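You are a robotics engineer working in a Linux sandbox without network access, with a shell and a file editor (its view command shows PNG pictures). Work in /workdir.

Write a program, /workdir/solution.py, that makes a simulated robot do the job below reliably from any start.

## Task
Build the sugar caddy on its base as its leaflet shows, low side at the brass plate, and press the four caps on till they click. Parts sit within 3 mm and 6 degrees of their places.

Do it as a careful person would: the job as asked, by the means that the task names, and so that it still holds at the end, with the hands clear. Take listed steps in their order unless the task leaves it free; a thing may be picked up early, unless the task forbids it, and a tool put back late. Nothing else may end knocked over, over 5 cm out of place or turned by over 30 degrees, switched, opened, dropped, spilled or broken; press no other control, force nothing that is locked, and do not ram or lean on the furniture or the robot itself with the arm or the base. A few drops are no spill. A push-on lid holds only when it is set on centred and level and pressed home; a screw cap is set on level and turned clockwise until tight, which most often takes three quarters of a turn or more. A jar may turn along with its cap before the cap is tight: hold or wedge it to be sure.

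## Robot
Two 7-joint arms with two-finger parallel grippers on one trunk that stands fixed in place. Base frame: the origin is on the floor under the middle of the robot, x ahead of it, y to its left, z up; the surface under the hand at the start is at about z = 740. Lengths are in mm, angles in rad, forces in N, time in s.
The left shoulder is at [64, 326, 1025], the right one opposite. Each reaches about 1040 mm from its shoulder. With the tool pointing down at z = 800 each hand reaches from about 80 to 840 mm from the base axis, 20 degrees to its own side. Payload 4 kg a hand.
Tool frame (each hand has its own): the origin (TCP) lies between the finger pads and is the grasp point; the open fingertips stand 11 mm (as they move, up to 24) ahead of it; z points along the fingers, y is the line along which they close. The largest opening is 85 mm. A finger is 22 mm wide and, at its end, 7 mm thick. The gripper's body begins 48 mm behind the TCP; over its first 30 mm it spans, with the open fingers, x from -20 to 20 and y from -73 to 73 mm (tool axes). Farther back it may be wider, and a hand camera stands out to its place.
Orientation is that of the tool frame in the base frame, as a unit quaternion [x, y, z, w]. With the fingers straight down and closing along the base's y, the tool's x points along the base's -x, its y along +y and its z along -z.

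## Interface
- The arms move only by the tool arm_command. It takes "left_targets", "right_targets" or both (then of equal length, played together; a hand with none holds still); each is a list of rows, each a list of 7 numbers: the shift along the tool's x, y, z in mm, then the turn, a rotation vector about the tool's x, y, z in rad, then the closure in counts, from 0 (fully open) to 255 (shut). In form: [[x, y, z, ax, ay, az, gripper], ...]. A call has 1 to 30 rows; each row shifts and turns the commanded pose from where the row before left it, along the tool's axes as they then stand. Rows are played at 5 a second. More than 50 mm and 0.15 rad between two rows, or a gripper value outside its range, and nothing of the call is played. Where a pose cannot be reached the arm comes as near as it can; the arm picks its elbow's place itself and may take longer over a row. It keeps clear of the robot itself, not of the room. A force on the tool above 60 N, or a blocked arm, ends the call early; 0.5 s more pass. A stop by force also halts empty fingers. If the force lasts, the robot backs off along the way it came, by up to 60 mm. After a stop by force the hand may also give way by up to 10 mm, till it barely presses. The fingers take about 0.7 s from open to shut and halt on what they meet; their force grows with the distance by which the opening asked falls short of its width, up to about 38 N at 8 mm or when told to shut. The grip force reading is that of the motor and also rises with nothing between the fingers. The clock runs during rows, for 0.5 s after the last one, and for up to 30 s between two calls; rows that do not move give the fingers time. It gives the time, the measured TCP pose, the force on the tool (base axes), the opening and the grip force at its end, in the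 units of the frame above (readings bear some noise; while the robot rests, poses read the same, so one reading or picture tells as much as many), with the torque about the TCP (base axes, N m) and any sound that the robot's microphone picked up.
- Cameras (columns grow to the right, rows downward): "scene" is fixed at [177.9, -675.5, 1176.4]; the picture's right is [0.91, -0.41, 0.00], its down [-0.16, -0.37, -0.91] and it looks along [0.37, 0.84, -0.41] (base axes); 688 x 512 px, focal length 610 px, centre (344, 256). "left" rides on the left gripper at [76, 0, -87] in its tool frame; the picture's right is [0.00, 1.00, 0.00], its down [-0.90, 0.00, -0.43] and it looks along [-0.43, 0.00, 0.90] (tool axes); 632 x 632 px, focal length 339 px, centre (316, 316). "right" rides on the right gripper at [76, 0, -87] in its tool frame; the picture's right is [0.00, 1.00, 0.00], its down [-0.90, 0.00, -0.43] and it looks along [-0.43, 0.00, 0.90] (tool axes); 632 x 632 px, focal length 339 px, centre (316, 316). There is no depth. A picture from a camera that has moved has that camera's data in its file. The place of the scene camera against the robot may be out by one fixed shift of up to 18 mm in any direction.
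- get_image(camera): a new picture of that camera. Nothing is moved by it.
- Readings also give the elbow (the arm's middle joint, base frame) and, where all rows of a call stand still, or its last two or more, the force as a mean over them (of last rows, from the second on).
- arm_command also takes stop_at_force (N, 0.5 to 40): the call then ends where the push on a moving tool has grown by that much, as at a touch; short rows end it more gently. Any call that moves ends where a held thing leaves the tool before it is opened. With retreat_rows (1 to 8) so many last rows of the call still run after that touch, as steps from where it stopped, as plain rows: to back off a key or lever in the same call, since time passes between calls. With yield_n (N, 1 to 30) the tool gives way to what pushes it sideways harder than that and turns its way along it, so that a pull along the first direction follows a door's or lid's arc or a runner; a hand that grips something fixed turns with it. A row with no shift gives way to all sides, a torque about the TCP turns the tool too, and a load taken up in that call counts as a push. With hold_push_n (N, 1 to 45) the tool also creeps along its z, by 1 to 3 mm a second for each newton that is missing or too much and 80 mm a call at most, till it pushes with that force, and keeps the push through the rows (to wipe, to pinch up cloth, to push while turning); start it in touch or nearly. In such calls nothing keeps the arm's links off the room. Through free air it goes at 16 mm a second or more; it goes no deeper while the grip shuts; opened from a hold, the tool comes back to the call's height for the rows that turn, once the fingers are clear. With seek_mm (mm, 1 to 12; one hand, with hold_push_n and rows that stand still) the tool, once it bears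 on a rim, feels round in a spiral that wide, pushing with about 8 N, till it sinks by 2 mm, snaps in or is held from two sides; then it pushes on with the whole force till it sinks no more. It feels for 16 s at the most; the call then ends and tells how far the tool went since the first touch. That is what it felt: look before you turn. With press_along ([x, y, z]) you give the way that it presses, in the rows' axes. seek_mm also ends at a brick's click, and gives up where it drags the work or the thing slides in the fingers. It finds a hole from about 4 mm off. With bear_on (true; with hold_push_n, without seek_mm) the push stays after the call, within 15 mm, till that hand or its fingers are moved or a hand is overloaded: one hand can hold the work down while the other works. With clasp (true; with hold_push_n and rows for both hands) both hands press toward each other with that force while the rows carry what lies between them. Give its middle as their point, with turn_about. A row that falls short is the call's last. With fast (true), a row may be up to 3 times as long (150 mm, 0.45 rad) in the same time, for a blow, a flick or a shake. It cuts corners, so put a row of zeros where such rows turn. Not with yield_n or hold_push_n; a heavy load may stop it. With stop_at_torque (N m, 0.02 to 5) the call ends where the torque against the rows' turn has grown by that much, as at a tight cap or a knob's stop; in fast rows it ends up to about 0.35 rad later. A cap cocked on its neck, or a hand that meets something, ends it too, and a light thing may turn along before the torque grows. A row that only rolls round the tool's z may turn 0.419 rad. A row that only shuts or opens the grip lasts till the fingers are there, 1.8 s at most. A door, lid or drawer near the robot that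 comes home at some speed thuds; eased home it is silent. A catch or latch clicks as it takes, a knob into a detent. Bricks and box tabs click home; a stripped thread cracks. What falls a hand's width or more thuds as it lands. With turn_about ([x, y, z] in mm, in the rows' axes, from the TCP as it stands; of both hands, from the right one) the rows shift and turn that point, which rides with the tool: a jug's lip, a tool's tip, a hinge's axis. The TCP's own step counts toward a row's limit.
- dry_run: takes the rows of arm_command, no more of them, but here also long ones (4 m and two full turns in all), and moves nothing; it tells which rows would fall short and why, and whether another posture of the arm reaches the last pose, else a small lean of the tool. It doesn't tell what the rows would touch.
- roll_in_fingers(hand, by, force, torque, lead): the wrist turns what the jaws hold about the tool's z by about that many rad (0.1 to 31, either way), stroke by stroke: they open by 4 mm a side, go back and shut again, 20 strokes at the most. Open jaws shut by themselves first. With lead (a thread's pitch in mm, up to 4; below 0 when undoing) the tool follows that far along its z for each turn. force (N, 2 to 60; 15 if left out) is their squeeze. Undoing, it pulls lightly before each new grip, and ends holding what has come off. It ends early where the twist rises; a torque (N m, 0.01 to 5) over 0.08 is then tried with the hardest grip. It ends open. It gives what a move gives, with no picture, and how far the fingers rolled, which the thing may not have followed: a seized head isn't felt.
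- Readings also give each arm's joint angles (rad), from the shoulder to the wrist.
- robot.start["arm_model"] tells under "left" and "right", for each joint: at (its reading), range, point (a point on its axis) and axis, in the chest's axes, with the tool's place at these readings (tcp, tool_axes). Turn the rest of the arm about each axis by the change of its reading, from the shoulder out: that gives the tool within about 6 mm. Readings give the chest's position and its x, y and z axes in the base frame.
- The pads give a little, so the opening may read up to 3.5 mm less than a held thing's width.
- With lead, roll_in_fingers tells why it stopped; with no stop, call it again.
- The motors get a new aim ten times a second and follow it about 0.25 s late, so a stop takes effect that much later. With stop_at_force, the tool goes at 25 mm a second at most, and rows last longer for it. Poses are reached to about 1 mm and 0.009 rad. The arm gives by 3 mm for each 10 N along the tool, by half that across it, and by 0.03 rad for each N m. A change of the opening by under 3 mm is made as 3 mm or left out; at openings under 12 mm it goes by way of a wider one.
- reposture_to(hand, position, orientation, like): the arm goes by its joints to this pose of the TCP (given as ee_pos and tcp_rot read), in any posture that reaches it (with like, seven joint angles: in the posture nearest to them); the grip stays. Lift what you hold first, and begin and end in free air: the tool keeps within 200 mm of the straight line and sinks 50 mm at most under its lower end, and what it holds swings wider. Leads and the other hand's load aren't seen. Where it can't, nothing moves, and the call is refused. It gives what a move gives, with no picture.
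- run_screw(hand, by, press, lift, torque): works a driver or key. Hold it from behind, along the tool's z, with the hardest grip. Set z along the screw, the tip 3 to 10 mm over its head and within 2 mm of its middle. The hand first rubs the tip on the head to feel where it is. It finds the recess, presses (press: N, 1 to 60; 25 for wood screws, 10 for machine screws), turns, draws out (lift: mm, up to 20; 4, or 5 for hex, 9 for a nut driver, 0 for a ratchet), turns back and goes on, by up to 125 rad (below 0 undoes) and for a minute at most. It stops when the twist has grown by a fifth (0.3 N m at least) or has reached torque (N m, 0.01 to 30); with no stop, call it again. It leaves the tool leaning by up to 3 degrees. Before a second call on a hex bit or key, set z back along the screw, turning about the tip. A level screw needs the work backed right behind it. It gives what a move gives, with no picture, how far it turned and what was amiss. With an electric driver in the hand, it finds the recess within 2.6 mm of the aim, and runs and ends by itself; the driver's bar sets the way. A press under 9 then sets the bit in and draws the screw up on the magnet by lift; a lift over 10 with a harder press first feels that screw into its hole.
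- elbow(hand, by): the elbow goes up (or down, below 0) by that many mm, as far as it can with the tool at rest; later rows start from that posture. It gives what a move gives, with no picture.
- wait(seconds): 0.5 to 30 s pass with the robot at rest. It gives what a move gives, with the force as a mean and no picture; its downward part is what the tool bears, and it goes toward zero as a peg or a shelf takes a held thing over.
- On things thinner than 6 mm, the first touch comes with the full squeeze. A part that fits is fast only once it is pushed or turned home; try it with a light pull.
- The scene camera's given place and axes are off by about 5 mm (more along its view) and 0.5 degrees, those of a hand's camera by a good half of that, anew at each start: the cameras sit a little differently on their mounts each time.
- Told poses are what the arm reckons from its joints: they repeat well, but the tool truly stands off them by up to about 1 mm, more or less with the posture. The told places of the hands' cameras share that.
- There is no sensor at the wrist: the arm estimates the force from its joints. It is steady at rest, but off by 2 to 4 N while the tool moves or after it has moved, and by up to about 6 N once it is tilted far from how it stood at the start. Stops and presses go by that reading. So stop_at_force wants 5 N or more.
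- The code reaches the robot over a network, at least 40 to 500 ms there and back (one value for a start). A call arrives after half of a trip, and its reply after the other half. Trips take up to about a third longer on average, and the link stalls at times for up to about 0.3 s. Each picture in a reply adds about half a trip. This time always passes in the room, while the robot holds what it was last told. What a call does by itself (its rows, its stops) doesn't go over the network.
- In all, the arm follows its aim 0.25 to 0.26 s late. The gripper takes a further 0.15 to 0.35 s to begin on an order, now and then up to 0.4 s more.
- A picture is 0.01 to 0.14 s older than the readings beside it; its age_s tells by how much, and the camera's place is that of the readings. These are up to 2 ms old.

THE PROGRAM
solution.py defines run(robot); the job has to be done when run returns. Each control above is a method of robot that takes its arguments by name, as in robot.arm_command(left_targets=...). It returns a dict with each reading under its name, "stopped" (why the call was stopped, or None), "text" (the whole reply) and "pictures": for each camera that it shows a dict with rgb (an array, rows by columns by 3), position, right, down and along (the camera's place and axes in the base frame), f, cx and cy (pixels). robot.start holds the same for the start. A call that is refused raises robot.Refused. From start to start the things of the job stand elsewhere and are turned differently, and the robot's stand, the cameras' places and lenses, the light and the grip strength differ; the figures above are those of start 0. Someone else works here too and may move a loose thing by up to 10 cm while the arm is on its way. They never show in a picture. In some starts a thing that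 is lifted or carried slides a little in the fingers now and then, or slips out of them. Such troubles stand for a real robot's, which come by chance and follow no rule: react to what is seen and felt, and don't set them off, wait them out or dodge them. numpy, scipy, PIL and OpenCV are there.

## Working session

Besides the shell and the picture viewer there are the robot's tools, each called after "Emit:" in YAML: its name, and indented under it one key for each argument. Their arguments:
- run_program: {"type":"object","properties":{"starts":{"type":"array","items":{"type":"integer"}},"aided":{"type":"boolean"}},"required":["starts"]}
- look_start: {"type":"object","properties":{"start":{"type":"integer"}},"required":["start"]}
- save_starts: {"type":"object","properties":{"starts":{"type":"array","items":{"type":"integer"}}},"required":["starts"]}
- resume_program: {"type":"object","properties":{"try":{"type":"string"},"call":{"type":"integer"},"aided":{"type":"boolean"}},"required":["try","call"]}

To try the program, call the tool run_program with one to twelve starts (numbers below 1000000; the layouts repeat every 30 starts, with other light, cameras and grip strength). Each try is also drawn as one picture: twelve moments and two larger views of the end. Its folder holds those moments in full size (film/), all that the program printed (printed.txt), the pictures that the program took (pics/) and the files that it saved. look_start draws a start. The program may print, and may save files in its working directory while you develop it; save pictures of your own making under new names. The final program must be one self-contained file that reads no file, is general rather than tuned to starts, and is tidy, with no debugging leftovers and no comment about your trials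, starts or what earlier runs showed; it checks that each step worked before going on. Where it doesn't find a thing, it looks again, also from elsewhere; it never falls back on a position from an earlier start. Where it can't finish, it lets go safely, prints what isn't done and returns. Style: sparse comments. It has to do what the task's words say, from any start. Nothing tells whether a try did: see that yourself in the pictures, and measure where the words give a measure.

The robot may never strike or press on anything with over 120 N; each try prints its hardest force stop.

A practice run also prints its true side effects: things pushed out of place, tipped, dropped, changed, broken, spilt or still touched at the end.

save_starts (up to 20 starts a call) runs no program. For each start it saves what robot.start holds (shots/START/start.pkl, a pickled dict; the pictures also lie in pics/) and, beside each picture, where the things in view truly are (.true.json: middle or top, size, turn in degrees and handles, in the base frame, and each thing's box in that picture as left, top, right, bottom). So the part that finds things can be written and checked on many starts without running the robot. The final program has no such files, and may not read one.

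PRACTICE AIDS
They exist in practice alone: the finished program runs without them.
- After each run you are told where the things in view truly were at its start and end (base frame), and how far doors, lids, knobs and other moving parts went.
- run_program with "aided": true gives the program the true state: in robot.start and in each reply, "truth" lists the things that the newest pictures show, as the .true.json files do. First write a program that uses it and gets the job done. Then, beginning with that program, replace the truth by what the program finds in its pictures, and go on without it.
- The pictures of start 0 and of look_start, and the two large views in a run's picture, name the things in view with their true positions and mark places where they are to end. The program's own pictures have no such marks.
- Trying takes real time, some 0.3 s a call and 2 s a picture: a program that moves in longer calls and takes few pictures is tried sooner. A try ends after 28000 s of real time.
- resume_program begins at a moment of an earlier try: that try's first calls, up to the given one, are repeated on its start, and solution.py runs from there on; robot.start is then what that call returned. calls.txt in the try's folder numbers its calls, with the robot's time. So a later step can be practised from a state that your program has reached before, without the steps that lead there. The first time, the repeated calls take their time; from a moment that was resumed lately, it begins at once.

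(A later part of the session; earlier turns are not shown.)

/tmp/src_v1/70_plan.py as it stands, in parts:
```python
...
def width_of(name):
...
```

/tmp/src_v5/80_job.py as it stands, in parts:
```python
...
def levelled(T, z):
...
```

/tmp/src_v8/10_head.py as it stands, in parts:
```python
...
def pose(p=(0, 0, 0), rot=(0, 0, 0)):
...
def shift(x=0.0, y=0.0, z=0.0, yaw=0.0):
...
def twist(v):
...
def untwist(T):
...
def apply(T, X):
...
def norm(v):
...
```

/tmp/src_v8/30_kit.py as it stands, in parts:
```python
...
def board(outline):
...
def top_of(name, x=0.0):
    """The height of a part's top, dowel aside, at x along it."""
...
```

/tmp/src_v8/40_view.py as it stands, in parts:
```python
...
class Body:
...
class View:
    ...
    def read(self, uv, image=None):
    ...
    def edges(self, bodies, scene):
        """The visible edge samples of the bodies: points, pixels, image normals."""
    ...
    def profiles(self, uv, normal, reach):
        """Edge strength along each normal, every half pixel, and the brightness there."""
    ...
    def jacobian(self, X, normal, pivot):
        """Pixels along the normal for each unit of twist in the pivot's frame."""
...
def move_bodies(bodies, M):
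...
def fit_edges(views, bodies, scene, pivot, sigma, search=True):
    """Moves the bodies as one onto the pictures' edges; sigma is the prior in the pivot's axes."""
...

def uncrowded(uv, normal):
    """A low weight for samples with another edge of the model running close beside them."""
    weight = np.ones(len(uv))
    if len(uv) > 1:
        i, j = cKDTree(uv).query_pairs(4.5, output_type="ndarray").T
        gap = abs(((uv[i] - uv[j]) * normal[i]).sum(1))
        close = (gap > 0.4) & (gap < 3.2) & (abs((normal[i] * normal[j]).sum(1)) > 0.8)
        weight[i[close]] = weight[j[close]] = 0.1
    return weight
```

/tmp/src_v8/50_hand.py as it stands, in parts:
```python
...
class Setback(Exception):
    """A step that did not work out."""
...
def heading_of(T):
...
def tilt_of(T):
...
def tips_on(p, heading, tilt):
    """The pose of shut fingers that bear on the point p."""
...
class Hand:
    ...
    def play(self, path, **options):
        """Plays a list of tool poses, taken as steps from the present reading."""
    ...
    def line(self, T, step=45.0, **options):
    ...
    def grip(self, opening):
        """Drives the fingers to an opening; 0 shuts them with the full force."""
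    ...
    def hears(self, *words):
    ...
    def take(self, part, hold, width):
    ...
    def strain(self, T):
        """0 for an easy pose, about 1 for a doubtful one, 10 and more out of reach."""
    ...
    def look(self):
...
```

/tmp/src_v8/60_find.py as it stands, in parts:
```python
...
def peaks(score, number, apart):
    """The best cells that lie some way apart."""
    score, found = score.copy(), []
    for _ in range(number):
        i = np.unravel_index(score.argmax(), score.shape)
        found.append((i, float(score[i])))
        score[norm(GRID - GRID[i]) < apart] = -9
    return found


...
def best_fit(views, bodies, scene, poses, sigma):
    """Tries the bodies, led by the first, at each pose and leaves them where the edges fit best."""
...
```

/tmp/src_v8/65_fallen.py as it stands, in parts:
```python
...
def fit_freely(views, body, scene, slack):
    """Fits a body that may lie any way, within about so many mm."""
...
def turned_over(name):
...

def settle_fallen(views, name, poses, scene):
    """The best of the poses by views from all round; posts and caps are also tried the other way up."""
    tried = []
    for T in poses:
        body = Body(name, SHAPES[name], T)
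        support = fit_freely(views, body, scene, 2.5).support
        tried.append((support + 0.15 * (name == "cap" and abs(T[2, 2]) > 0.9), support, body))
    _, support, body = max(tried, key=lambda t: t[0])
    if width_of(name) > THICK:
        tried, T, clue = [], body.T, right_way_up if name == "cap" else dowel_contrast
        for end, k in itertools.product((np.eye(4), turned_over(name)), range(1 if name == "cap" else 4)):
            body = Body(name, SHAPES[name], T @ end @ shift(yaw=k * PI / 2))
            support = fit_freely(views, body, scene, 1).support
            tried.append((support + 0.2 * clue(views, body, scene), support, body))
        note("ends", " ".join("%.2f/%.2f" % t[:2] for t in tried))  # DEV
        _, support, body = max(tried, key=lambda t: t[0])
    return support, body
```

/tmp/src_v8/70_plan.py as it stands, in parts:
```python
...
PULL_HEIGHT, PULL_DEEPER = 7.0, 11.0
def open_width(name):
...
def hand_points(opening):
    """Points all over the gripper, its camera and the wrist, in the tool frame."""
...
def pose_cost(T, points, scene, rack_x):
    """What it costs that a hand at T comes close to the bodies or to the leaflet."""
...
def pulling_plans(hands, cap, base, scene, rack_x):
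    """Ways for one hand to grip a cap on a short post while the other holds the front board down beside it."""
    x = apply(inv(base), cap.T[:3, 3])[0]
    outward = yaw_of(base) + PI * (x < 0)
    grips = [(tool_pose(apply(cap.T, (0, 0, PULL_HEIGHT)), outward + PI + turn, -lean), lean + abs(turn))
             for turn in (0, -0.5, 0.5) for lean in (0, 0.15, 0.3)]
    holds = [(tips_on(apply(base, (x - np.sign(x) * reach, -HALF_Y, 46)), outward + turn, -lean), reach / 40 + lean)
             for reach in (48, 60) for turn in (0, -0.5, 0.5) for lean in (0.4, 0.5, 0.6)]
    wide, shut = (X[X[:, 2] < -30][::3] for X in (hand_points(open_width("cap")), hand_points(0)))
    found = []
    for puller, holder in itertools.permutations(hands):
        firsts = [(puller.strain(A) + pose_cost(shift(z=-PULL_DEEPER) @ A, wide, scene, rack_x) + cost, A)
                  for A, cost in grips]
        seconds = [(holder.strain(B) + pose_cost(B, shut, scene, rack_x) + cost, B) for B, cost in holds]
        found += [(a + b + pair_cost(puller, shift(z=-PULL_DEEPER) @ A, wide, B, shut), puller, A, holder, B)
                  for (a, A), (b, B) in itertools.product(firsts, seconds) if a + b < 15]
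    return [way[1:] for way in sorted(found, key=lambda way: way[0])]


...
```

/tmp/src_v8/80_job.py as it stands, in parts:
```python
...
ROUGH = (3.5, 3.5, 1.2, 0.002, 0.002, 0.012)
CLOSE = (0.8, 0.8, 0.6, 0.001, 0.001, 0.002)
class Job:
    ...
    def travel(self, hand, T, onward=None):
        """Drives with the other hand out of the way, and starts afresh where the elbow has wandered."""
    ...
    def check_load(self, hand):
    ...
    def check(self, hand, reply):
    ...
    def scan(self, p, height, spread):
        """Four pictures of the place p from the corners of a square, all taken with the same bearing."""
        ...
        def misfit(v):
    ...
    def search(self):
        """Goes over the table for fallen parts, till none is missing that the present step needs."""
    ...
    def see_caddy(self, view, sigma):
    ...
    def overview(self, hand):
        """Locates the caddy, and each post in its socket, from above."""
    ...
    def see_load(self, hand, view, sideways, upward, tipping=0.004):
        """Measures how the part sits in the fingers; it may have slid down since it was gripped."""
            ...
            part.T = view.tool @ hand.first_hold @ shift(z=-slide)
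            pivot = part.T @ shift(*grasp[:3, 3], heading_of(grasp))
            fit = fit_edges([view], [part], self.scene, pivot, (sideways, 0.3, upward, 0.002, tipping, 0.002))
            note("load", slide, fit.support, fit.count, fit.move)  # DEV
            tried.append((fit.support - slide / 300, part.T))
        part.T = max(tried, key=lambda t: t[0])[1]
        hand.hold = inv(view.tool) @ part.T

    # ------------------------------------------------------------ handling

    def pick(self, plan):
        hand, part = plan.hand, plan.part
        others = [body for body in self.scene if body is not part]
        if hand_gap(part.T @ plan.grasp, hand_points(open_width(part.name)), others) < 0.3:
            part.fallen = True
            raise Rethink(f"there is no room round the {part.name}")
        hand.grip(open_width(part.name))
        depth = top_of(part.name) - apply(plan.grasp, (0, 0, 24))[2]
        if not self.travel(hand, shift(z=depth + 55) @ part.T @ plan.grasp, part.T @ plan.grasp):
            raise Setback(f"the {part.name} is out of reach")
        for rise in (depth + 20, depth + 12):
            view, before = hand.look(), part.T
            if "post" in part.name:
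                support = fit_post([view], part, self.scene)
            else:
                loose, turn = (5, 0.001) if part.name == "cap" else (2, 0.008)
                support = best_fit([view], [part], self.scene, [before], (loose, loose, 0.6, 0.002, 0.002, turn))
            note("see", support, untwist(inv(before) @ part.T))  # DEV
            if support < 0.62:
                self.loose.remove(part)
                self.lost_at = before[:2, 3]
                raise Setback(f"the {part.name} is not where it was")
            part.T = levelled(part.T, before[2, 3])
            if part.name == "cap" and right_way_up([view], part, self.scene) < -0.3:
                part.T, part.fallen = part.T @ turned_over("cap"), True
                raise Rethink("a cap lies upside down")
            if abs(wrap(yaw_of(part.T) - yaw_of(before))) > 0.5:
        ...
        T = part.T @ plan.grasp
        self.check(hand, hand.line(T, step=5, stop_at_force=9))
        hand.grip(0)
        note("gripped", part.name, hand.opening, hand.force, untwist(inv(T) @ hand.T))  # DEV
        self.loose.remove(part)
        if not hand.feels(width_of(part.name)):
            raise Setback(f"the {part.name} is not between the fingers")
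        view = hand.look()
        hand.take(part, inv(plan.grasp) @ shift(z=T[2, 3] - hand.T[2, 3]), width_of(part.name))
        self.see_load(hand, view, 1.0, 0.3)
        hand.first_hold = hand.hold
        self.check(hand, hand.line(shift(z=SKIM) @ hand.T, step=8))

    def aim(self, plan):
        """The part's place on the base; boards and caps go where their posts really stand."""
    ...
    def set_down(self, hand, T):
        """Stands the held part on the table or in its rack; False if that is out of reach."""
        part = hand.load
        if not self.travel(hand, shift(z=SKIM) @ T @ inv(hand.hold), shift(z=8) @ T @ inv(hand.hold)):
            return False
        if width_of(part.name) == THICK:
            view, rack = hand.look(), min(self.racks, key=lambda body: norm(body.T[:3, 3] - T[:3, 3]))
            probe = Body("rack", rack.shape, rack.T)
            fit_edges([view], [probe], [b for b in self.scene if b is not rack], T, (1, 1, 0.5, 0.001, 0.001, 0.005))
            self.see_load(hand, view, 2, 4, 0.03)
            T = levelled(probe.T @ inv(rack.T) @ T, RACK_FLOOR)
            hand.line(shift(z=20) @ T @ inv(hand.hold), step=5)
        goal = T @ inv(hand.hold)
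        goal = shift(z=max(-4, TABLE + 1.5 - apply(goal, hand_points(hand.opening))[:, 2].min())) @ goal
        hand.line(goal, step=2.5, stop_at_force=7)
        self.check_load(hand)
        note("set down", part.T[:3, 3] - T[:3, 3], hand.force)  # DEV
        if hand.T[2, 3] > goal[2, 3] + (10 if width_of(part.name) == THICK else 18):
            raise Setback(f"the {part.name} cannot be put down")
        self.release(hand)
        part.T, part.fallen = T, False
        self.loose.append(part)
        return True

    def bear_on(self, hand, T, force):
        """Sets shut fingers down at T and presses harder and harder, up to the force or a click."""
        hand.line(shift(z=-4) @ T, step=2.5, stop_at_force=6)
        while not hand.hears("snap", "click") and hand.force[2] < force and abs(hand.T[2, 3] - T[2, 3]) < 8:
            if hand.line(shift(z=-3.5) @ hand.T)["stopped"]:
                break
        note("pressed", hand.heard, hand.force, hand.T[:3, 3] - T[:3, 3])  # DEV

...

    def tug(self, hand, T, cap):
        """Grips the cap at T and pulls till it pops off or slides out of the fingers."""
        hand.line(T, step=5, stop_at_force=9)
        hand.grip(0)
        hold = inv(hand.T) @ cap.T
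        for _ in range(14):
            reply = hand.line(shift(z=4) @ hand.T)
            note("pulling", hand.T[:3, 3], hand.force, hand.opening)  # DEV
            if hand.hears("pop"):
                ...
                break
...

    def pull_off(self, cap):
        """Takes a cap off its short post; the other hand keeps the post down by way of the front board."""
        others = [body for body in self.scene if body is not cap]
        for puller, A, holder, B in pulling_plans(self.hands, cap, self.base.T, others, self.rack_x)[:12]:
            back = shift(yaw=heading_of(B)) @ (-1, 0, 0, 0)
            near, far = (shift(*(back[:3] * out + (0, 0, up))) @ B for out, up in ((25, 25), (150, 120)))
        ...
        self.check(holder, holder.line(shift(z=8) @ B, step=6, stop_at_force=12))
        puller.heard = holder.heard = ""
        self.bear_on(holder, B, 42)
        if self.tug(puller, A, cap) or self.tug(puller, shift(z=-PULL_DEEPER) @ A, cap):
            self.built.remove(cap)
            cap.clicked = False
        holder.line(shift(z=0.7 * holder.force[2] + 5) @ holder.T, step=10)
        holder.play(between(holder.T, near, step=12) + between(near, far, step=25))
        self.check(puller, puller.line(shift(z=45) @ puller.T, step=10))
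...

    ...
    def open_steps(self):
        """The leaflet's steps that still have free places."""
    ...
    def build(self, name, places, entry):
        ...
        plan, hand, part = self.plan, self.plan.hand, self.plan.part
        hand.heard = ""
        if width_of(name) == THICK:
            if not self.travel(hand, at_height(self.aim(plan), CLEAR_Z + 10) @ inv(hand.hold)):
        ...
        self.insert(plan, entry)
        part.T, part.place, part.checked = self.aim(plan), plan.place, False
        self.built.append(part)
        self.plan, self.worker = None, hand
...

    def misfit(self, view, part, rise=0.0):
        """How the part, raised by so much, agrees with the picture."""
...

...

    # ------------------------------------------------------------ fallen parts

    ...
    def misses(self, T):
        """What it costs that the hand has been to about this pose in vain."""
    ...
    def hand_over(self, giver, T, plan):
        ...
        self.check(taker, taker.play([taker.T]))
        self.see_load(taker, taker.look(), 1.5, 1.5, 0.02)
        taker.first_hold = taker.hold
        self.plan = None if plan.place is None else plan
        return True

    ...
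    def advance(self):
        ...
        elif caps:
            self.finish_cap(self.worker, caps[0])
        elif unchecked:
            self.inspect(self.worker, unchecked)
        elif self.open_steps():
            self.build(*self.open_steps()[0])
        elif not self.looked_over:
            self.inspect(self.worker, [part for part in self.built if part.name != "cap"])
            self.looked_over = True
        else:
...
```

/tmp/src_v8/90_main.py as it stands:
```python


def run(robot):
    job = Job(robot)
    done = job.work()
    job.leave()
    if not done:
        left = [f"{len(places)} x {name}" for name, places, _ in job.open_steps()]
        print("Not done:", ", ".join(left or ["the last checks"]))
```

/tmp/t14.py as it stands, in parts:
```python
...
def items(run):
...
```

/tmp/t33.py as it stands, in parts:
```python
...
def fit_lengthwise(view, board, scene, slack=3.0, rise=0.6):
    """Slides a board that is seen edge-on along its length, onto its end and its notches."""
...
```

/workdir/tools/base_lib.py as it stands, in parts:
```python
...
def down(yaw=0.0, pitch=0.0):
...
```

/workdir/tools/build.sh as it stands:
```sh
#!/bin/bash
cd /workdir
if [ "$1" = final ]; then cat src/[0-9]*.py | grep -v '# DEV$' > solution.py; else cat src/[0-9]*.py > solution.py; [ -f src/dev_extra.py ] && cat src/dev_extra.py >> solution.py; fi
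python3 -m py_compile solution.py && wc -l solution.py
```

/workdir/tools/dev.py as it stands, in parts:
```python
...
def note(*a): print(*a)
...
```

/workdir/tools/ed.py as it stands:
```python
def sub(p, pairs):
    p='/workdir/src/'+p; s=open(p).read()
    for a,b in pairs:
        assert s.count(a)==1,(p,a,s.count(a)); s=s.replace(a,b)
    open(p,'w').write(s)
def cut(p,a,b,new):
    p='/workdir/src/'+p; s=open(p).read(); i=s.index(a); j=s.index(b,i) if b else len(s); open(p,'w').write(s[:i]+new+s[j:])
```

```bash
cd /workdir; python3 - <<'E'
import glob,re,collections,numpy as np
R=collections.defaultdict(list)
for d in sorted(glob.glob('runs/04[5-7]_start*/log.txt')):
    if '307' in d or '309' in d: continue
    for ln in open(d):
        m=re.search(r'placed (.*) (\d+\.\d+) (\S+) (\d+) \[(\S+) (\S+) (\S+) ',ln)
        if m: R[m[1],m[2]].append([float(m[i]) for i in (3,4,7)])
for k,v in R.items():
    v=np.array(v); print(k,len(v),'support',np.percentile(v[:,0],(0,5,25,50)).round(2),'count',np.percentile(v[:,1],(0,5,25,50)),'n<=40',(v[:,1]<=40).sum(),'dz',np.percentile(v[:,2],(0,5,95,100)).round(1))
print(np.sort(np.array(R['cap','0.00'])[:,0]))
E
grep -c felt runs/04[5-7]_start*/log.txt | tr '\n' ' ' | sed 's/runs.//g; s/.log.txt//g'; grep -h felt runs/04[5-7]_start*/log.txt | awk '{print $4}' | tr '\n' ' '
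```

```text
('short post', '0.00') 92 support [0.   0.77 0.85 0.88] count [  0.    22.55 114.5  139.  ] n<=40 9 dz [-2.  -1.3  0.2  0.6]
('tall post', '0.00') 92 support [0.   0.74 0.85 0.89] count [  0.    26.55 147.5  210.5 ] n<=40 9 dz [-2.4 -1.4  0.6  1.2]
('front board', '0.00') 46 support [0.67 0.78 0.9  0.94] count [199.   208.   260.25 292.5 ] n<=40 0 dz [-0.8 -0.4  2.   2.9]
('back board', '0.00') 46 support [0.76 0.78 0.85 0.88] count [189.   205.25 259.25 278.  ] n<=40 0 dz [-1.4 -0.4  2.5  3.2]
('end board', '0.00') 92 support [0.   0.   0.89 0.93] count [  0.   0. 217. 221.] n<=40 6 dz [-1.  -0.6  1.1  1.5]
('long divider', '0.00') 92 support [0.72 0.83 0.88 0.92] count [222.  238.3 260.  275. ] n<=40 0 dz [-1.7 -1.2  1.1  4.2]
('sloped divider', '0.00') 92 support [0.85 0.88 0.9  0.92] count [183.   189.65 213.75 229.5 ] n<=40 0 dz [-1.8 -1.1  1.1  1.5]
('cap', '32.00') 62 support [0.1  0.14 0.18 0.24] count [60. 60. 60. 60.] n<=40 0 dz [-3.  -2.6  2.   4.7]
('cap', '0.00') 62 support [0.31 0.34 0.54 0.91] count [46.   47.65 60.   60.  ] n<=40 0 dz [-1.4 -1.1  2.4  3.2]
[0.31 0.33 0.33 0.34 0.35 0.35 0.35 0.36 0.37 0.38 0.38 0.39 0.41 0.42
 0.43 0.43 0.86 0.87 0.87 0.88 0.89 0.89 0.89 0.89 0.89 0.89 0.9  0.91
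 0.91 0.91 0.91 0.91 0.91 0.92 0.92 0.92 0.92 0.92 0.92 0.93 0.93 0.93
 0.93 0.93 0.94 0.94 0.94 0.94 0.94 0.94 0.94 0.95 0.95 0.95 0.95 0.95
 0.95 0.95 0.96 0.96 0.96 0.96]
045_start15:2 045_start18:1 045_start19:0 045_start20:0 045_start21:0 045_start22:0 046_start23:0 046_start24:0 046_start25:0 046_start26:1 046_start27:1 046_start28:0 046_start29:0 047_start300:0 047_start301:0 047_start302:2 047_start303:0 047_start304:0 047_start305:1 047_start306:1 047_start307:3 047_start308:0 047_start309:0 047_start310:0 047_start311:0 -0.34 -0.70 -1.23 -0.28 -0.15 0.41 -0.14 -0.84 -0.48 -2.49 -1.47 1.44 
```

```bash
cd /workdir; cat > /tmp/e1.py <<'E'
exec(open('/workdir/tools/ed.py').read())
sub('40_view.py',[('''def uncrowded(uv, normal):''','''def fit_lengthwise(view, board, scene, slack, rise=0.6):
    """Slides a board that is seen edge-on along its length, onto its end and its notches."""
    X, uv, normal = view.edges([board], scene)
    x, y, z = apply(inv(board.T), X).T
    across, reach = (abs(y) < THICK / 3) & (z > 20), 45
    if not across.any():
        return
    x, J = x[across], view.jacobian(X[across], normal[across], board.T)[:, [0, 2]]
    slope, light = view.profiles(uv[across], normal[across], reach)
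    score = slope / (slope + 0.15 * (light + 25))
    for i in np.flatnonzero(abs(x) > board.shape.high[0] - 1):
        # The end is the first edge on the way out.
        outward = score[i, ::1 if J[i, 0] * x[i] > 0 else -1]
        outward[6:] = 2 * (outward[6:] - np.maximum.accumulate(outward)[:-6])
        outward[:6] = 0
    trial = np.array(list(itertools.product(np.arange(-2.5, 2.5, 0.02), np.arange(-2, 2.1, 0.25))))
    at = 2 * (trial * (slack, rise) @ J.T + reach)
    value = sum(np.interp(a, np.arange(len(s)), s) for a, s in zip(at.T, score)) - 0.15 * (trial ** 2).sum(1)
    along, up = trial[value.argmax()] * (slack, rise)
    note("lengthwise", along, up, value.max())  # DEV
    board.T = board.T @ shift(along, 0, up)


def uncrowded(uv, normal):''')])
cut('65_fallen.py','def settle_fallen(',None,'''def look_alikes(name):
    """Turns and shifts that leave a part's outline nearly as it is."""
    if width_of(name) > THICK:
        return [end @ shift(yaw=k * PI / 2) for end in (np.eye(4), turned_over(name))
                for k in range(1 if name == "cap" else 4)]
    middle = pose((0, 0, top_of(name) / 2), (0, (top_of(name) - top_of(name, 1)) / 2, 0))
    return [middle @ pose((x, 0, 0), flip) @ inv(middle) for x in (0, -10, 10, -20, 20) for flip in PI * np.eye(4, 3)]


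def settle_fallen(views, name, poses, scene):
    """The best of the poses by views from all round, also tried the other way up and the other way round."""
    tried = []
    for T in poses:
        body = Body(name, SHAPES[name], T)
        support = fit_freely(views, body, scene, 2.5).support
        tried.append((support + 0.15 * (name == "cap" and abs(T[2, 2]) > 0.9), body.T))
    T, tried = max(tried, key=lambda t: t[0])[1], []
    clue = right_way_up if name == "cap" else dowel_contrast if "post" in name else None
    for twin in look_alikes(name):
        body = Body(name, SHAPES[name], T @ twin)
        support = fit_freely(views, body, scene, 1 if clue else 2).support
        tried.append((support + (0.2 * clue(views, body, scene) if clue else 0), support, body))
    note("ends", " ".join("%.2f" % t[0] for t in tried))  # DEV
    return max(tried, key=lambda t: t[0])[1:]
''')
sub('80_job.py',[
('''            else:
                loose, turn = (5, 0.001) if part.name == "cap" else (2, 0.008)
                support = best_fit([view], [part], self.scene, [before], (loose, loose, 0.6, 0.002, 0.002, turn))
''','''            elif part.name == "cap":
                support = best_fit([view], [part], self.scene, [before], (5, 5, 0.6, 0.002, 0.002, 0.001))
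            else:
                support = best_fit([view], [part], self.scene, [before], (0.2, 2, 0.6, 0.002, 0.002, 0.008))
                part.T = levelled(part.T, before[2, 3])
                fit_lengthwise(view, part, self.scene, 3)
'''),
('''        hand.take(part, inv(plan.grasp) @ shift(z=T[2, 3] - hand.T[2, 3]), width_of(part.name))
        self.see_load(hand, view, 1.0, 0.3)
        hand.first_hold = hand.hold
''','''        if width_of(part.name) == THICK:
            off = untwist(inv(hand.T) @ T) * (1, 0, 1, 0, 1, 0)
            self.take_board(hand, part, twist(off) @ inv(plan.grasp), view, 0.5, 0.0005)
        else:
            hand.take(part, inv(plan.grasp) @ shift(z=T[2, 3] - hand.T[2, 3]), width_of(part.name))
            self.see_load(hand, view, 1.0, 0.3)
            hand.first_hold = hand.hold
'''),
('''    # ------------------------------------------------------------ handling
''','''    def take_board(self, hand, board, hold, view, slack, tipping):
        """Measures a new hold on a board: first across it, then along it."""
        hand.take(board, hold, THICK)
        self.see_load(hand, view, 0.1, 0.6 * slack, tipping)
        fit_lengthwise(view, board, self.scene, 2 * slack, slack)
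        hand.take(board, inv(view.tool) @ board.T, THICK)

    # ------------------------------------------------------------ handling
'''),
('''        self.see_load(taker, taker.look(), 1.5, 1.5, 0.02)
        taker.first_hold = taker.hold
''','''        view = taker.look()
        if width_of(part.name) == THICK:
            self.take_board(taker, part, taker.hold, view, 1.5, 0.02)
        else:
            self.see_load(taker, view, 1.5, 1.5, 0.02)
            taker.first_hold = taker.hold
'''),
('''        hand.line(goal, step=2.5, stop_at_force=7)
        self.check_load(hand)
''','''        hand.line(goal, step=2.5, stop_at_force=16 if width_of(part.name) == THICK else 7)
        self.check_load(hand)
'''),
])
cut('80_job.py','    def bear_on(','    def tug(','''    def come_over(self, top):
        """Brings shut fingers over a point, the working hand's if it can; returns the pose that bears on it."""
        hand = self.worker
        T = min((tips_on(top, heading_of(hand.T), tilt) for tilt in (0, tilt_of(hand.T))),
                key=lambda T: max(hand.strain(T), 0.5))
        if norm((hand.T - T)[:2, 3]) < 30:
            hand.grip(0)
            return T
        upper = hand_points(0)[hand_points(0)[:, 2] < -30][::3]
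        poses = [tips_on(top, heading_of(hand.T) + k * PI / 4, tilt) for k in range(8) for tilt in (0, 0.25, -0.25)]
        costs = [pose_cost(T, upper, self.scene, self.rack_x) + 3 * abs(tilt_of(T)) for T in poses]
        ways = [(cost + other.strain(T) + abs(T - other.T)[:3, :3].max() / 4 + (other is not hand), other, T)
                for cost, T in zip(costs, poses) for other in self.hands]
        for _, hand, T in sorted(ways, key=lambda way: way[0])[:8]:
            hand.grip(0)
            if self.travel(hand, shift(z=50) @ T, T):
                self.worker = hand
                return T
        raise Setback("a part cannot be reached to press on it")

    def press(self, part, force):
        """Presses on top of a fitted part, up to the force or a click; returns how much too high it was found."""
        top = apply(part.T, (0, 0, top_of(part.name)))
        if "post" in part.name:
            capped = any(norm(body.T[:3, 3] - top) < 5 for body in self.built)
            top = apply(part.T, (0, 0, top_of(part.name) + top_of("cap") if capped else part.shape.high[2]))
        T, hand = self.come_over(top), self.worker
        self.check(hand, hand.line(shift(z=12) @ T, step=8))
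        hand.heard *= part.name == "cap"
        hand.line(shift(z=-4) @ T, step=2.5, stop_at_force=6)
        while not hand.hears("snap", "click") and hand.force[2] < force and abs(hand.T[2, 3] - T[2, 3]) < 8:
            if hand.line(shift(z=-3.5) @ hand.T)["stopped"]:
                break
        note("pressed", hand.heard, hand.force, hand.T[:3, 3] - T[:3, 3])  # DEV
        high = hand.T[2, 3] - T[2, 3]
        hand.line(shift(z=50 + 0.7 * hand.force[2]) @ hand.T, step=10)
        hand.grip(open_width("cap"))
        return high

    def hold_down(self, hand, T):
        """Leaves shut fingers bearing on something at T; tells whether they do."""
        for depth in (4, 9):
            hand.line(shift(z=-depth) @ T, step=2.5, stop_at_force=6)
            if hand.force[2] > 3 or hand.T[2, 3] < T[2, 3] - 6:
                break
        if -6 < hand.T[2, 3] - T[2, 3] < 3:
            hand.play([hand.T] * 12, hold_push_n=42, press_along=(-hand.T[2, :3]).tolist(), bear_on=True)
        note("held", hand.force, hand.T[:3, 3] - T[:3, 3])  # DEV
        return hand.force[2] > 35 and hand.T[2, 3] > T[2, 3] - 7

''')
sub('80_job.py',[
('''        puller.heard = holder.heard = ""
        self.bear_on(holder, B, 42)
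        if self.tug(puller, A, cap) or self.tug(puller, shift(z=-PULL_DEEPER) @ A, cap):
            self.built.remove(cap)
            cap.clicked = False
        holder.line(shift(z=0.7 * holder.force[2] + 5) @ holder.T, step=10)
''','''        puller.heard = ""
        self.missed.append(B)
        if self.hold_down(holder, B) and any(self.tug(puller, shift(z=-z) @ A, cap) for z in (0, PULL_DEEPER)):
            self.built.remove(cap)
            self.missed.pop()
            cap.clicked = False
        holder.line(shift(z=0.7 * holder.force[2] + 5) @ holder.T, step=10)
        holder.line(shift(z=max(0, holder.force[2]) + 3) @ holder.T, step=10)
'''),
('''        for puller, A, holder, B in pulling_plans(self.hands, cap, self.base.T, others, self.rack_x)[:12]:
''','''        ways = pulling_plans(self.hands, cap, self.base.T, others, self.rack_x)
        for _, puller, A, holder, B in sorted(ways, key=lambda way: way[0] + self.misses(way[-1]) / 2)[:12]:
'''),
])
sub('70_plan.py',[('''    return [way[1:] for way in sorted(found, key=lambda way: way[0])]
''','''    return found
'''),
('''"""Ways for one hand to grip a cap on a short post while the other holds the front board down beside it."""''',
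 '''"""Costs and poses for one hand to grip a cap on a short post, and the other to hold the front board down."""''')])
cut('80_job.py','    def misfit(self, view, part','    # ------------------------------------------------------------ fallen parts','''    def misfit(self, views, part, rise=0.0):
        """How the part, raised by so much, agrees with the pictures."""
        probe = Body(part.name, part.shape, shift(z=rise) @ part.T)
        fit = fit_edges(views, [probe], [body for body in self.scene if body is not part], probe.T,
                        (0.8, 0.8, 2, 0.01, 0.01, 0.01))
        note("placed", part.name, rise, fit.support, fit.count, fit.move)  # DEV
        return fit

    def look_round(self, p):
        """Pictures of the caddy from round about the point p, their poses put right by the caddy itself."""
        views = self.scan(p, 330, 55) or self.scan(p, 330, 28) or [self.overview(self.worker)]
        self.see_caddy(views[0], ROUGH)
        for view in views[1:]:
            before = self.base.T
            self.see_caddy(view, CLOSE)
            view.T = before @ inv(self.base.T) @ view.T
            move_bodies(self.caddy, before @ inv(self.base.T))
        return views

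    def finish_cap(self, cap):
        """Clicks the cap home. One that will not stay down on a short post is taken off, for a tall post."""
        if cap.clicked:
            views = self.look_round(cap.T[:3, 3])
        else:
            high = self.press(cap, 52)
            cap.clicked = self.worker.hears("snap", "click")
            if high < -6:
                self.built.remove(cap)
                raise Setback("a cap is missing from its post")
            views = [self.worker.look()]
        rise, seated = top_of("tall post") - top_of("short post"), self.misfit(views, cap).support
        if cap.place[1, 3] < 0 and self.misfit(views, cap, rise).support > max(0.6, seated):
            cap.clicked = cap.for_tall_post = True
            self.tall_caps = sum(body.for_tall_post for body in self.scene)
            seat, cap.T = cap.T, shift(z=rise) @ cap.T
            try:
                self.pull_off(cap)
            finally:
                cap.T = seat
        elif cap.clicked and seated > 0.6:
            cap.checked = True
        elif self.setbacks > 1:
            self.inspect([cap], views)
        else:
            raise Setback("a cap is not seen on its post" if cap.clicked else "a cap did not click")

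    def inspect(self, parts, views):
        """Checks that the parts sit in their places, by eye and, in doubt, by pressing on them."""
        for part in parts:
            fit = self.misfit(views, part)
            if fit.count < 30 or fit.support < 0.6 or fit.move[2] > 2:
                high = self.press(part, 14)
                note("felt", high)  # DEV
                if abs(high) > 3.5:
                    self.built.remove(part)
                    raise Setback(f"the {part.name} does not sit in its place")
            part.checked = True

''')
sub('80_job.py',[
('''            self.finish_cap(self.worker, caps[0])
        elif unchecked:
            self.inspect(self.worker, unchecked)
''','''            self.finish_cap(caps[0])
        elif unchecked:
            self.inspect(unchecked, [self.overview(self.worker)])
'''),
('''            self.inspect(self.worker, [part for part in self.built if part.name != "cap"])
''','''            self.inspect(list(self.built), self.look_round(self.base.T[:3, 3]))
'''),
])
sub('90_main.py',[('''    if not done:
        left = [f"{len(places)} x {name}" for name, places, _ in job.open_steps()]
        print("Not done:", ", ".join(left or ["the last checks"]))
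''','''    left = [f"{len(places)} x {name}" for name, places, _ in job.open_steps()]
    left += ["a cap's click" for part in job.built if part.name == "cap" and not part.clicked]
    if left or not done:
        print("Not done:", ", ".join(left or ["the last checks"]))
''')])
E
python3 /tmp/e1.py && tools/build.sh && python3 -c "import ast;ast.parse(open('solution.py').read())"; grep -n "def best_fit" -A14 src/60_find.py; sed -n '/def choose/,/def relay/p' src/80_job.py
```

```text
2347 solution.py
86:def best_fit(views, bodies, scene, poses, sigma):
87-    """Tries the bodies, led by the first, at each pose and leaves them where the edges fit best."""
88-    tried = []
89-    for T in poses:
90-        move_bodies(bodies, T @ inv(bodies[0].T))
91-        fit = fit_edges(views, bodies, scene, T, sigma)
92-        tried.append((fit.support * (fit.count > 30), bodies[0].T))
93-    support, T = max(tried, key=lambda t: t[0])
94-    move_bodies(bodies, T @ inv(bodies[0].T))
95-    return support
96-
97-
98-def nearest(views, p, number=3):
99-    """The views that show a point from closest by."""
100-    views = [view for view in views if view.shows(view.project(p), 15)]
    def choose(self, name, places):
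        """The easiest way to the hardest place, so that it gets the first choice of parts."""
        parts = [body for body in self.loose if body.name == name and not body.fallen]
        if name == "cap":
            parts, places = caps_next(parts, places)
        else:
            usual = RACK_FLOOR if width_of(name) == THICK else TABLE
            parts = [part for part in parts if abs(part.T[2, 3] - usual) > 5] or parts
        if not parts:
            raise Setback(f"no {name} is at hand")
        ways = self.plans(parts, places, self.base.T)
        return max((next(plan for plan in ways if norm(plan.place[:3, 3] - place[:3, 3]) < 1) for place in places),
                   key=lambda plan: plan.cost)

    def relay(self, plan):
```

```bash
cd /workdir; cat > /tmp/e2.py <<'E'
exec(open('/workdir/tools/ed.py').read())
sub('80_job.py',[
('''        hand.heard *= part.name == "cap"
''','''        hand.heard = ""
'''),
('''        part.T, part.place, part.checked = self.aim(plan), plan.place, False
''','''        part.T, part.place = self.aim(plan), plan.place
        part.checked, part.clicked = False, hand.hears("snap", "click")
'''),
('''        for depth in (4, 9):
            hand.line(shift(z=-depth) @ T, step=2.5, stop_at_force=6)
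            if hand.force[2] > 3 or hand.T[2, 3] < T[2, 3] - 6:
                break
''','''        hand.line(shift(z=-9) @ T, step=2.5, stop_at_force=6)
'''),
('''            self.missed.pop()
            cap.clicked = False
''','''            self.missed.pop()
'''),
])
E
python3 /tmp/e2.py; grep -n "pull \|=====" runs/047_start307/log.txt | tail -6 | cut -c1-100; cat > /tmp/hook307.py <<'E'
def _hook(job):
    caps=[b for b in job.built if b.name=="cap"]
    job.worker=job.hands[0]; job.parked=[job.hands[1]]
    job.loose=[b for b in job.loose if b.T[2,3]<765]
    for c in caps: c.for_tall_post=c.place[1,3]>0
    job.tall_caps=1
    cap=Body("cap",SHAPES["cap"]); cap.place=min(STEPS[-1][1],key=lambda p:norm((job.base.T@p)[:2,3]-(674,179)))
    cap.T=job.base.T@cap.place; cap.clicked=True; job.built.append(cap)
    note("state",[b.name for b in job.built],[b.name for b in job.loose])
E
python3 tools/resume.py 047_start307 188 /tmp/hook307.py
```

```text
470:p175 c693 pull right 1.39 -1.75 -0.60 [638.57 -0.92 831.06]
481:p176 c724 ===== cap left 0 [392.00 -78.00 740.00] [118.00 78.00 84.00] -0.00
500:p183 c756 ===== cap left 0.60 [463.50 -187.99 740.00] [118.00 -78.00 52.00] -0.00
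518:p189 c791 pull left -1.75 1.39 -0.60 [662.80 127.83 832.01]
539:p197 c862 ===== cap right 0.32 [376.77 -296.20 740.00] [-118.00 -78.00 52.00] -0.00
560:p204 c897 ===== cap right 0.03 [483.40 -132.67 740.00] [-118.00 78.00 84.00] -0.00
2344 solution.py
```

Emit:
resume_program:
  try: "047_start307"
  call: 785

```text
start 307: the program ran to its end; ended at 1368 s after 152 calls; force stops 0; side effects: none; picture: runs/050_start307/film.png
truly, at the start (base frame, mm): caddy base middle [573.0, 77.0, 750.0], turned 79.0 degrees; short post middle [450.0, 272.0, 776.0], turned -26.0 degrees; short post middle [399.0, 65.0, 776.0], turned 69.0 degrees; tall post middle [366.0, 184.0, 792.0], turned 179.0 degrees; tall post middle [417.0, 212.0, 792.0], turned -76.0 degrees; low front board middle [555.0, 462.0, 775.0], turned 0.0 degrees; tall back board middle [555.0, 366.0, 791.0], turned 0.0 degrees; long divider middle [555.0, 414.0, 777.0], turned 0.0 degrees; long divider middle [555.0, 318.0, 777.0], turned 0.0 degrees; sloped end board middle [610.0, -118.0, 790.0], turned 0.0 degrees; sloped end board middle [610.0, -214.0, 790.0], turned 0.0 degrees; sloped divider middle [610.0, -166.0, 791.0], turned 0.0 degrees; sloped divider middle [610.0, -262.0, 791.0], turned 0.0 degrees; brass post cap middle [483.0, -132.0, 747.0], turned -166.0 degrees; brass post cap middle [375.0, -200.0, 747.0], turned 38.0 degrees; brass post cap middle [420.0, -131.0, 747.0], turned 155.0 degrees
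truly, at the end (base frame, mm): caddy base middle [574.0, 77.0, 750.0], turned 79.0 degrees; short post middle [672.0, 179.0, 784.0], turned 169.0 degrees; short post middle [629.0, -53.0, 784.0], turned 79.0 degrees; tall post middle [518.0, 207.0, 800.0], turned -100.0 degrees; tall post middle [475.0, -25.0, 800.0], turned -11.0 degrees; low front board middle [651.0, 63.0, 783.0], turned -101.0 degrees; tall back board middle [497.0, 91.0, 799.0], turned 79.0 degrees; long divider middle [549.0, 82.0, 785.0], turned 80.0 degrees; long divider middle [600.0, 72.0, 785.0], turned -100.0 degrees; sloped end board middle [595.0, 194.0, 798.0], turned 170.0 degrees; sloped end board middle [552.0, -39.0, 798.0], turned 170.0 degrees; sloped divider middle [581.0, 116.0, 799.0], turned 170.0 degrees; sloped divider middle [567.0, 39.0, 799.0], turned 170.0 degrees; brass post cap middle [629.0, -53.0, 819.0], turned -86.0 degrees; brass post cap middle [672.0, 179.0, 819.0], turned 86.0 degrees; brass post cap middle [518.0, 207.0, 851.0], turned -26.0 degrees
```

```bash
cd /workdir; grep -v "align\|caddy\|load\| see " runs/050_start307/log.txt | cut -c1-130; cat runs/050_start307/printed.txt
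```

```text
p-1 c0 state ['short post', 'short post', 'tall post', 'tall post', 'front board', 'back board', 'end board', 'end board', 'long d
p3 c10 placed cap 0.00 0.48 240 [0.53 -0.13 -0.81 | 0.1 0.6 0.0]
p3 c10 placed cap 32.00 0.91 240 [0.12 -0.11 0.33 | 0.5 -1.4 0.1]
p3 c16 pull left -1.75 1.39 -0.60 [662.81 127.99 832.12]
p4 c21 EVENT 1177.10 None stopped in row 7 (right hand): the force on the tool changed by as much as was asked; the commanded pose
p4 c22 held [-11.30 -16.00 41.50] [4.79 -0.99 -0.52]
p4 c25 pulling [673.10 181.42 854.72] [6.40 -1.10 -3.30] 29.40
p4 c26 pulling [672.50 181.72 855.12] [6.90 -1.40 -8.00] 29.40
p4 c27 pulling [672.20 181.62 855.22] [7.20 -1.70 -12.70] 29.40
p4 c28 pulling [671.80 181.62 855.62] [8.80 -2.00 -18.40] 29.40
p4 c29 EVENT 1187.00 pop None 29.40 0.00 [670.40 180.80 871.40] [669.20 127.60 831.80]
p4 c29 pulling [670.00 181.22 871.22] [-0.70 0.50 -1.70] 29.40
p4 c33 aside 8.33 [392.00 -78.00 740.00] False
p4 c38 set down [0.66 0.21 16.96] [0.00 0.30 1.40]
p4 c40 ===== cap left 0 [392.00 -78.00 740.00] [-118.00 78.00 84.00] -0.00
p5 c44 face 0.92 0.62
p6 c46 face 0.89 0.54
p6 c49 gripped cap 29.10 [-0.10 0.60 1.20] [-0.05 -0.02 0.36 | -0.0 0.0 -2.0]
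p7 c52 dry left hand would fall short: row 11, 12 (row 11: joint 4 at its end (1 is at the shoulder); short by 19.0 mm and 0.105 r
p9 c58 down 0.63 [0.20 0.00 3.50]
p9 c63 EVENT 1245.50 None stopped in row 7 (left hand): the force on the tool changed by as much as was asked; the commanded pose 
p9 c67 EVENT 1249.00 snap None 0.00 0.00 [477.00 -25.70 882.50] [328.40 -539.20 1060.20]
p9 c67 pressed snap [-3.10 2.10 21.20] [1.92 -1.66 0.13]
p10 c70 placed cap 0.00 0.92 60 [-1.11 0.30 0.26 | -0.1 -0.8 -0.0]
p10 c70 ===== cap right 0.30 [483.40 -132.67 740.00] [-118.00 -78.00 52.00] -0.00
p10 c73 reposture left True [-0.12 0.08 0.59]
p11 c77 face 0.92 0.67
p12 c79 face 0.89 0.63
p12 c82 gripped cap 28.80 [0.20 -0.70 0.30] [-0.18 -0.04 -0.49 | -5.7 2.8 -0.0]
p16 c92 down 0.47 [2.20 1.30 3.00]
p16 c97 EVENT 1292.40 None stopped in row 7 (right hand): the force on the tool changed by as much as was asked; the commanded pos
p16 c104 EVENT 1298.60 snap None 41.60 0.00 [329.50 540.00 1060.60] [630.90 -51.20 850.20]
p16 c104 pressed snap [-9.20 -5.60 31.10] [1.87 1.79 0.19]
p17 c107 placed cap 0.00 0.95 60 [0.16 -0.64 1.03 | 0.6 0.2 -0.0]
p17 c107 placed cap 32.00 0.32 60 [-0.07 1.01 3.90 | -0.8 -0.1 0.0]
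p17 c107 ===== cap left 1.72 [376.77 -296.20 740.00] [118.00 -78.00 52.00] 0.12
p18 c113 face 0.94 0.56
p19 c115 face 0.92 0.62
p19 c118 gripped cap 29.40 [-0.60 1.10 1.30] [1.06 0.28 -0.53 | -2.8 -0.6 1.9]
p22 c126 down 1.88 [-1.10 1.40 5.00]
p22 c131 EVENT 1341.80 None stopped in row 7 (left hand): the force on the tool changed by as much as was asked; the commanded pos
p22 c137 EVENT 1347.00 snap None 0.00 42.20 [674.90 180.50 850.90] [331.20 -540.50 1058.40]
p22 c137 pressed snap [-7.20 3.50 27.50] [2.91 0.13 1.05]
p23 c140 placed cap 0.00 0.94 60 [0.40 -0.58 0.48 | 0.3 0.5 0.0]
p23 c140 placed cap 32.00 0.38 60 [-1.13 0.29 3.04 | 0.1 -0.9 -0.0]
p27 c150 placed short post 0.00 0.87 662 [0.18 -0.13 -0.41 | -2.3 -4.6 -9.5]
p27 c150 placed short post 0.00 0.87 325 [-0.07 0.18 -0.60 | 0.5 -2.4 1.7]
p27 c150 placed tall post 0.00 0.90 381 [0.53 1.09 0.40 | 10.4 -5.4 -9.8]
p27 c150 placed tall post 0.00 0.89 602 [0.75 -1.07 -0.63 | -3.1 -7.0 2.1]
p27 c150 placed front board 0.00 0.98 793 [0.34 0.30 0.08 | 9.5 1.1 0.3]
p27 c150 placed back board 0.00 0.98 716 [-0.26 0.73 -0.11 | -3.4 -1.1 -2.9]
p27 c150 placed end board 0.00 0.96 360 [-0.25 -0.05 -0.88 | 2.4 1.5 0.5]
p27 c150 placed end board 0.00 0.96 648 [-0.18 0.16 0.01 | -0.4 5.4 0.4]
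p27 c150 placed long divider 0.00 0.95 926 [-0.26 -0.27 0.02 | -4.1 0.3 -0.7]
p27 c150 placed long divider 0.00 0.93 975 [-0.02 0.29 0.03 | 4.0 -0.9 -1.0]
p27 c150 placed sloped divider 0.00 0.93 1003 [-0.45 0.02 0.19 | -0.8 5.0 1.3]
p27 c150 placed sloped divider 0.00 0.90 985 [-0.20 -0.31 0.04 | -1.6 4.9 3.7]
p27 c150 placed cap 0.00 0.91 120 [0.05 -0.11 -0.26 | 0.6 -0.3 0.1]
p27 c150 placed cap 0.00 0.92 179 [-0.29 0.04 -0.73 | -1.3 0.3 0.1]
p27 c150 placed cap 0.00 0.92 205 [0.01 0.15 -0.35 | -0.3 0.1 -0.0]
p27 c150 placed cap 0.00 0.89 91 [0.50 -0.22 -1.44 | 0.3 0.9 -0.1]
p27 c152 cpu 7.73
```

```bash
cd /workdir; tools/build.sh; rm -rf /tmp/src_v9; cp -r src /tmp/src_v9
```

```text
2344 solution.py
```

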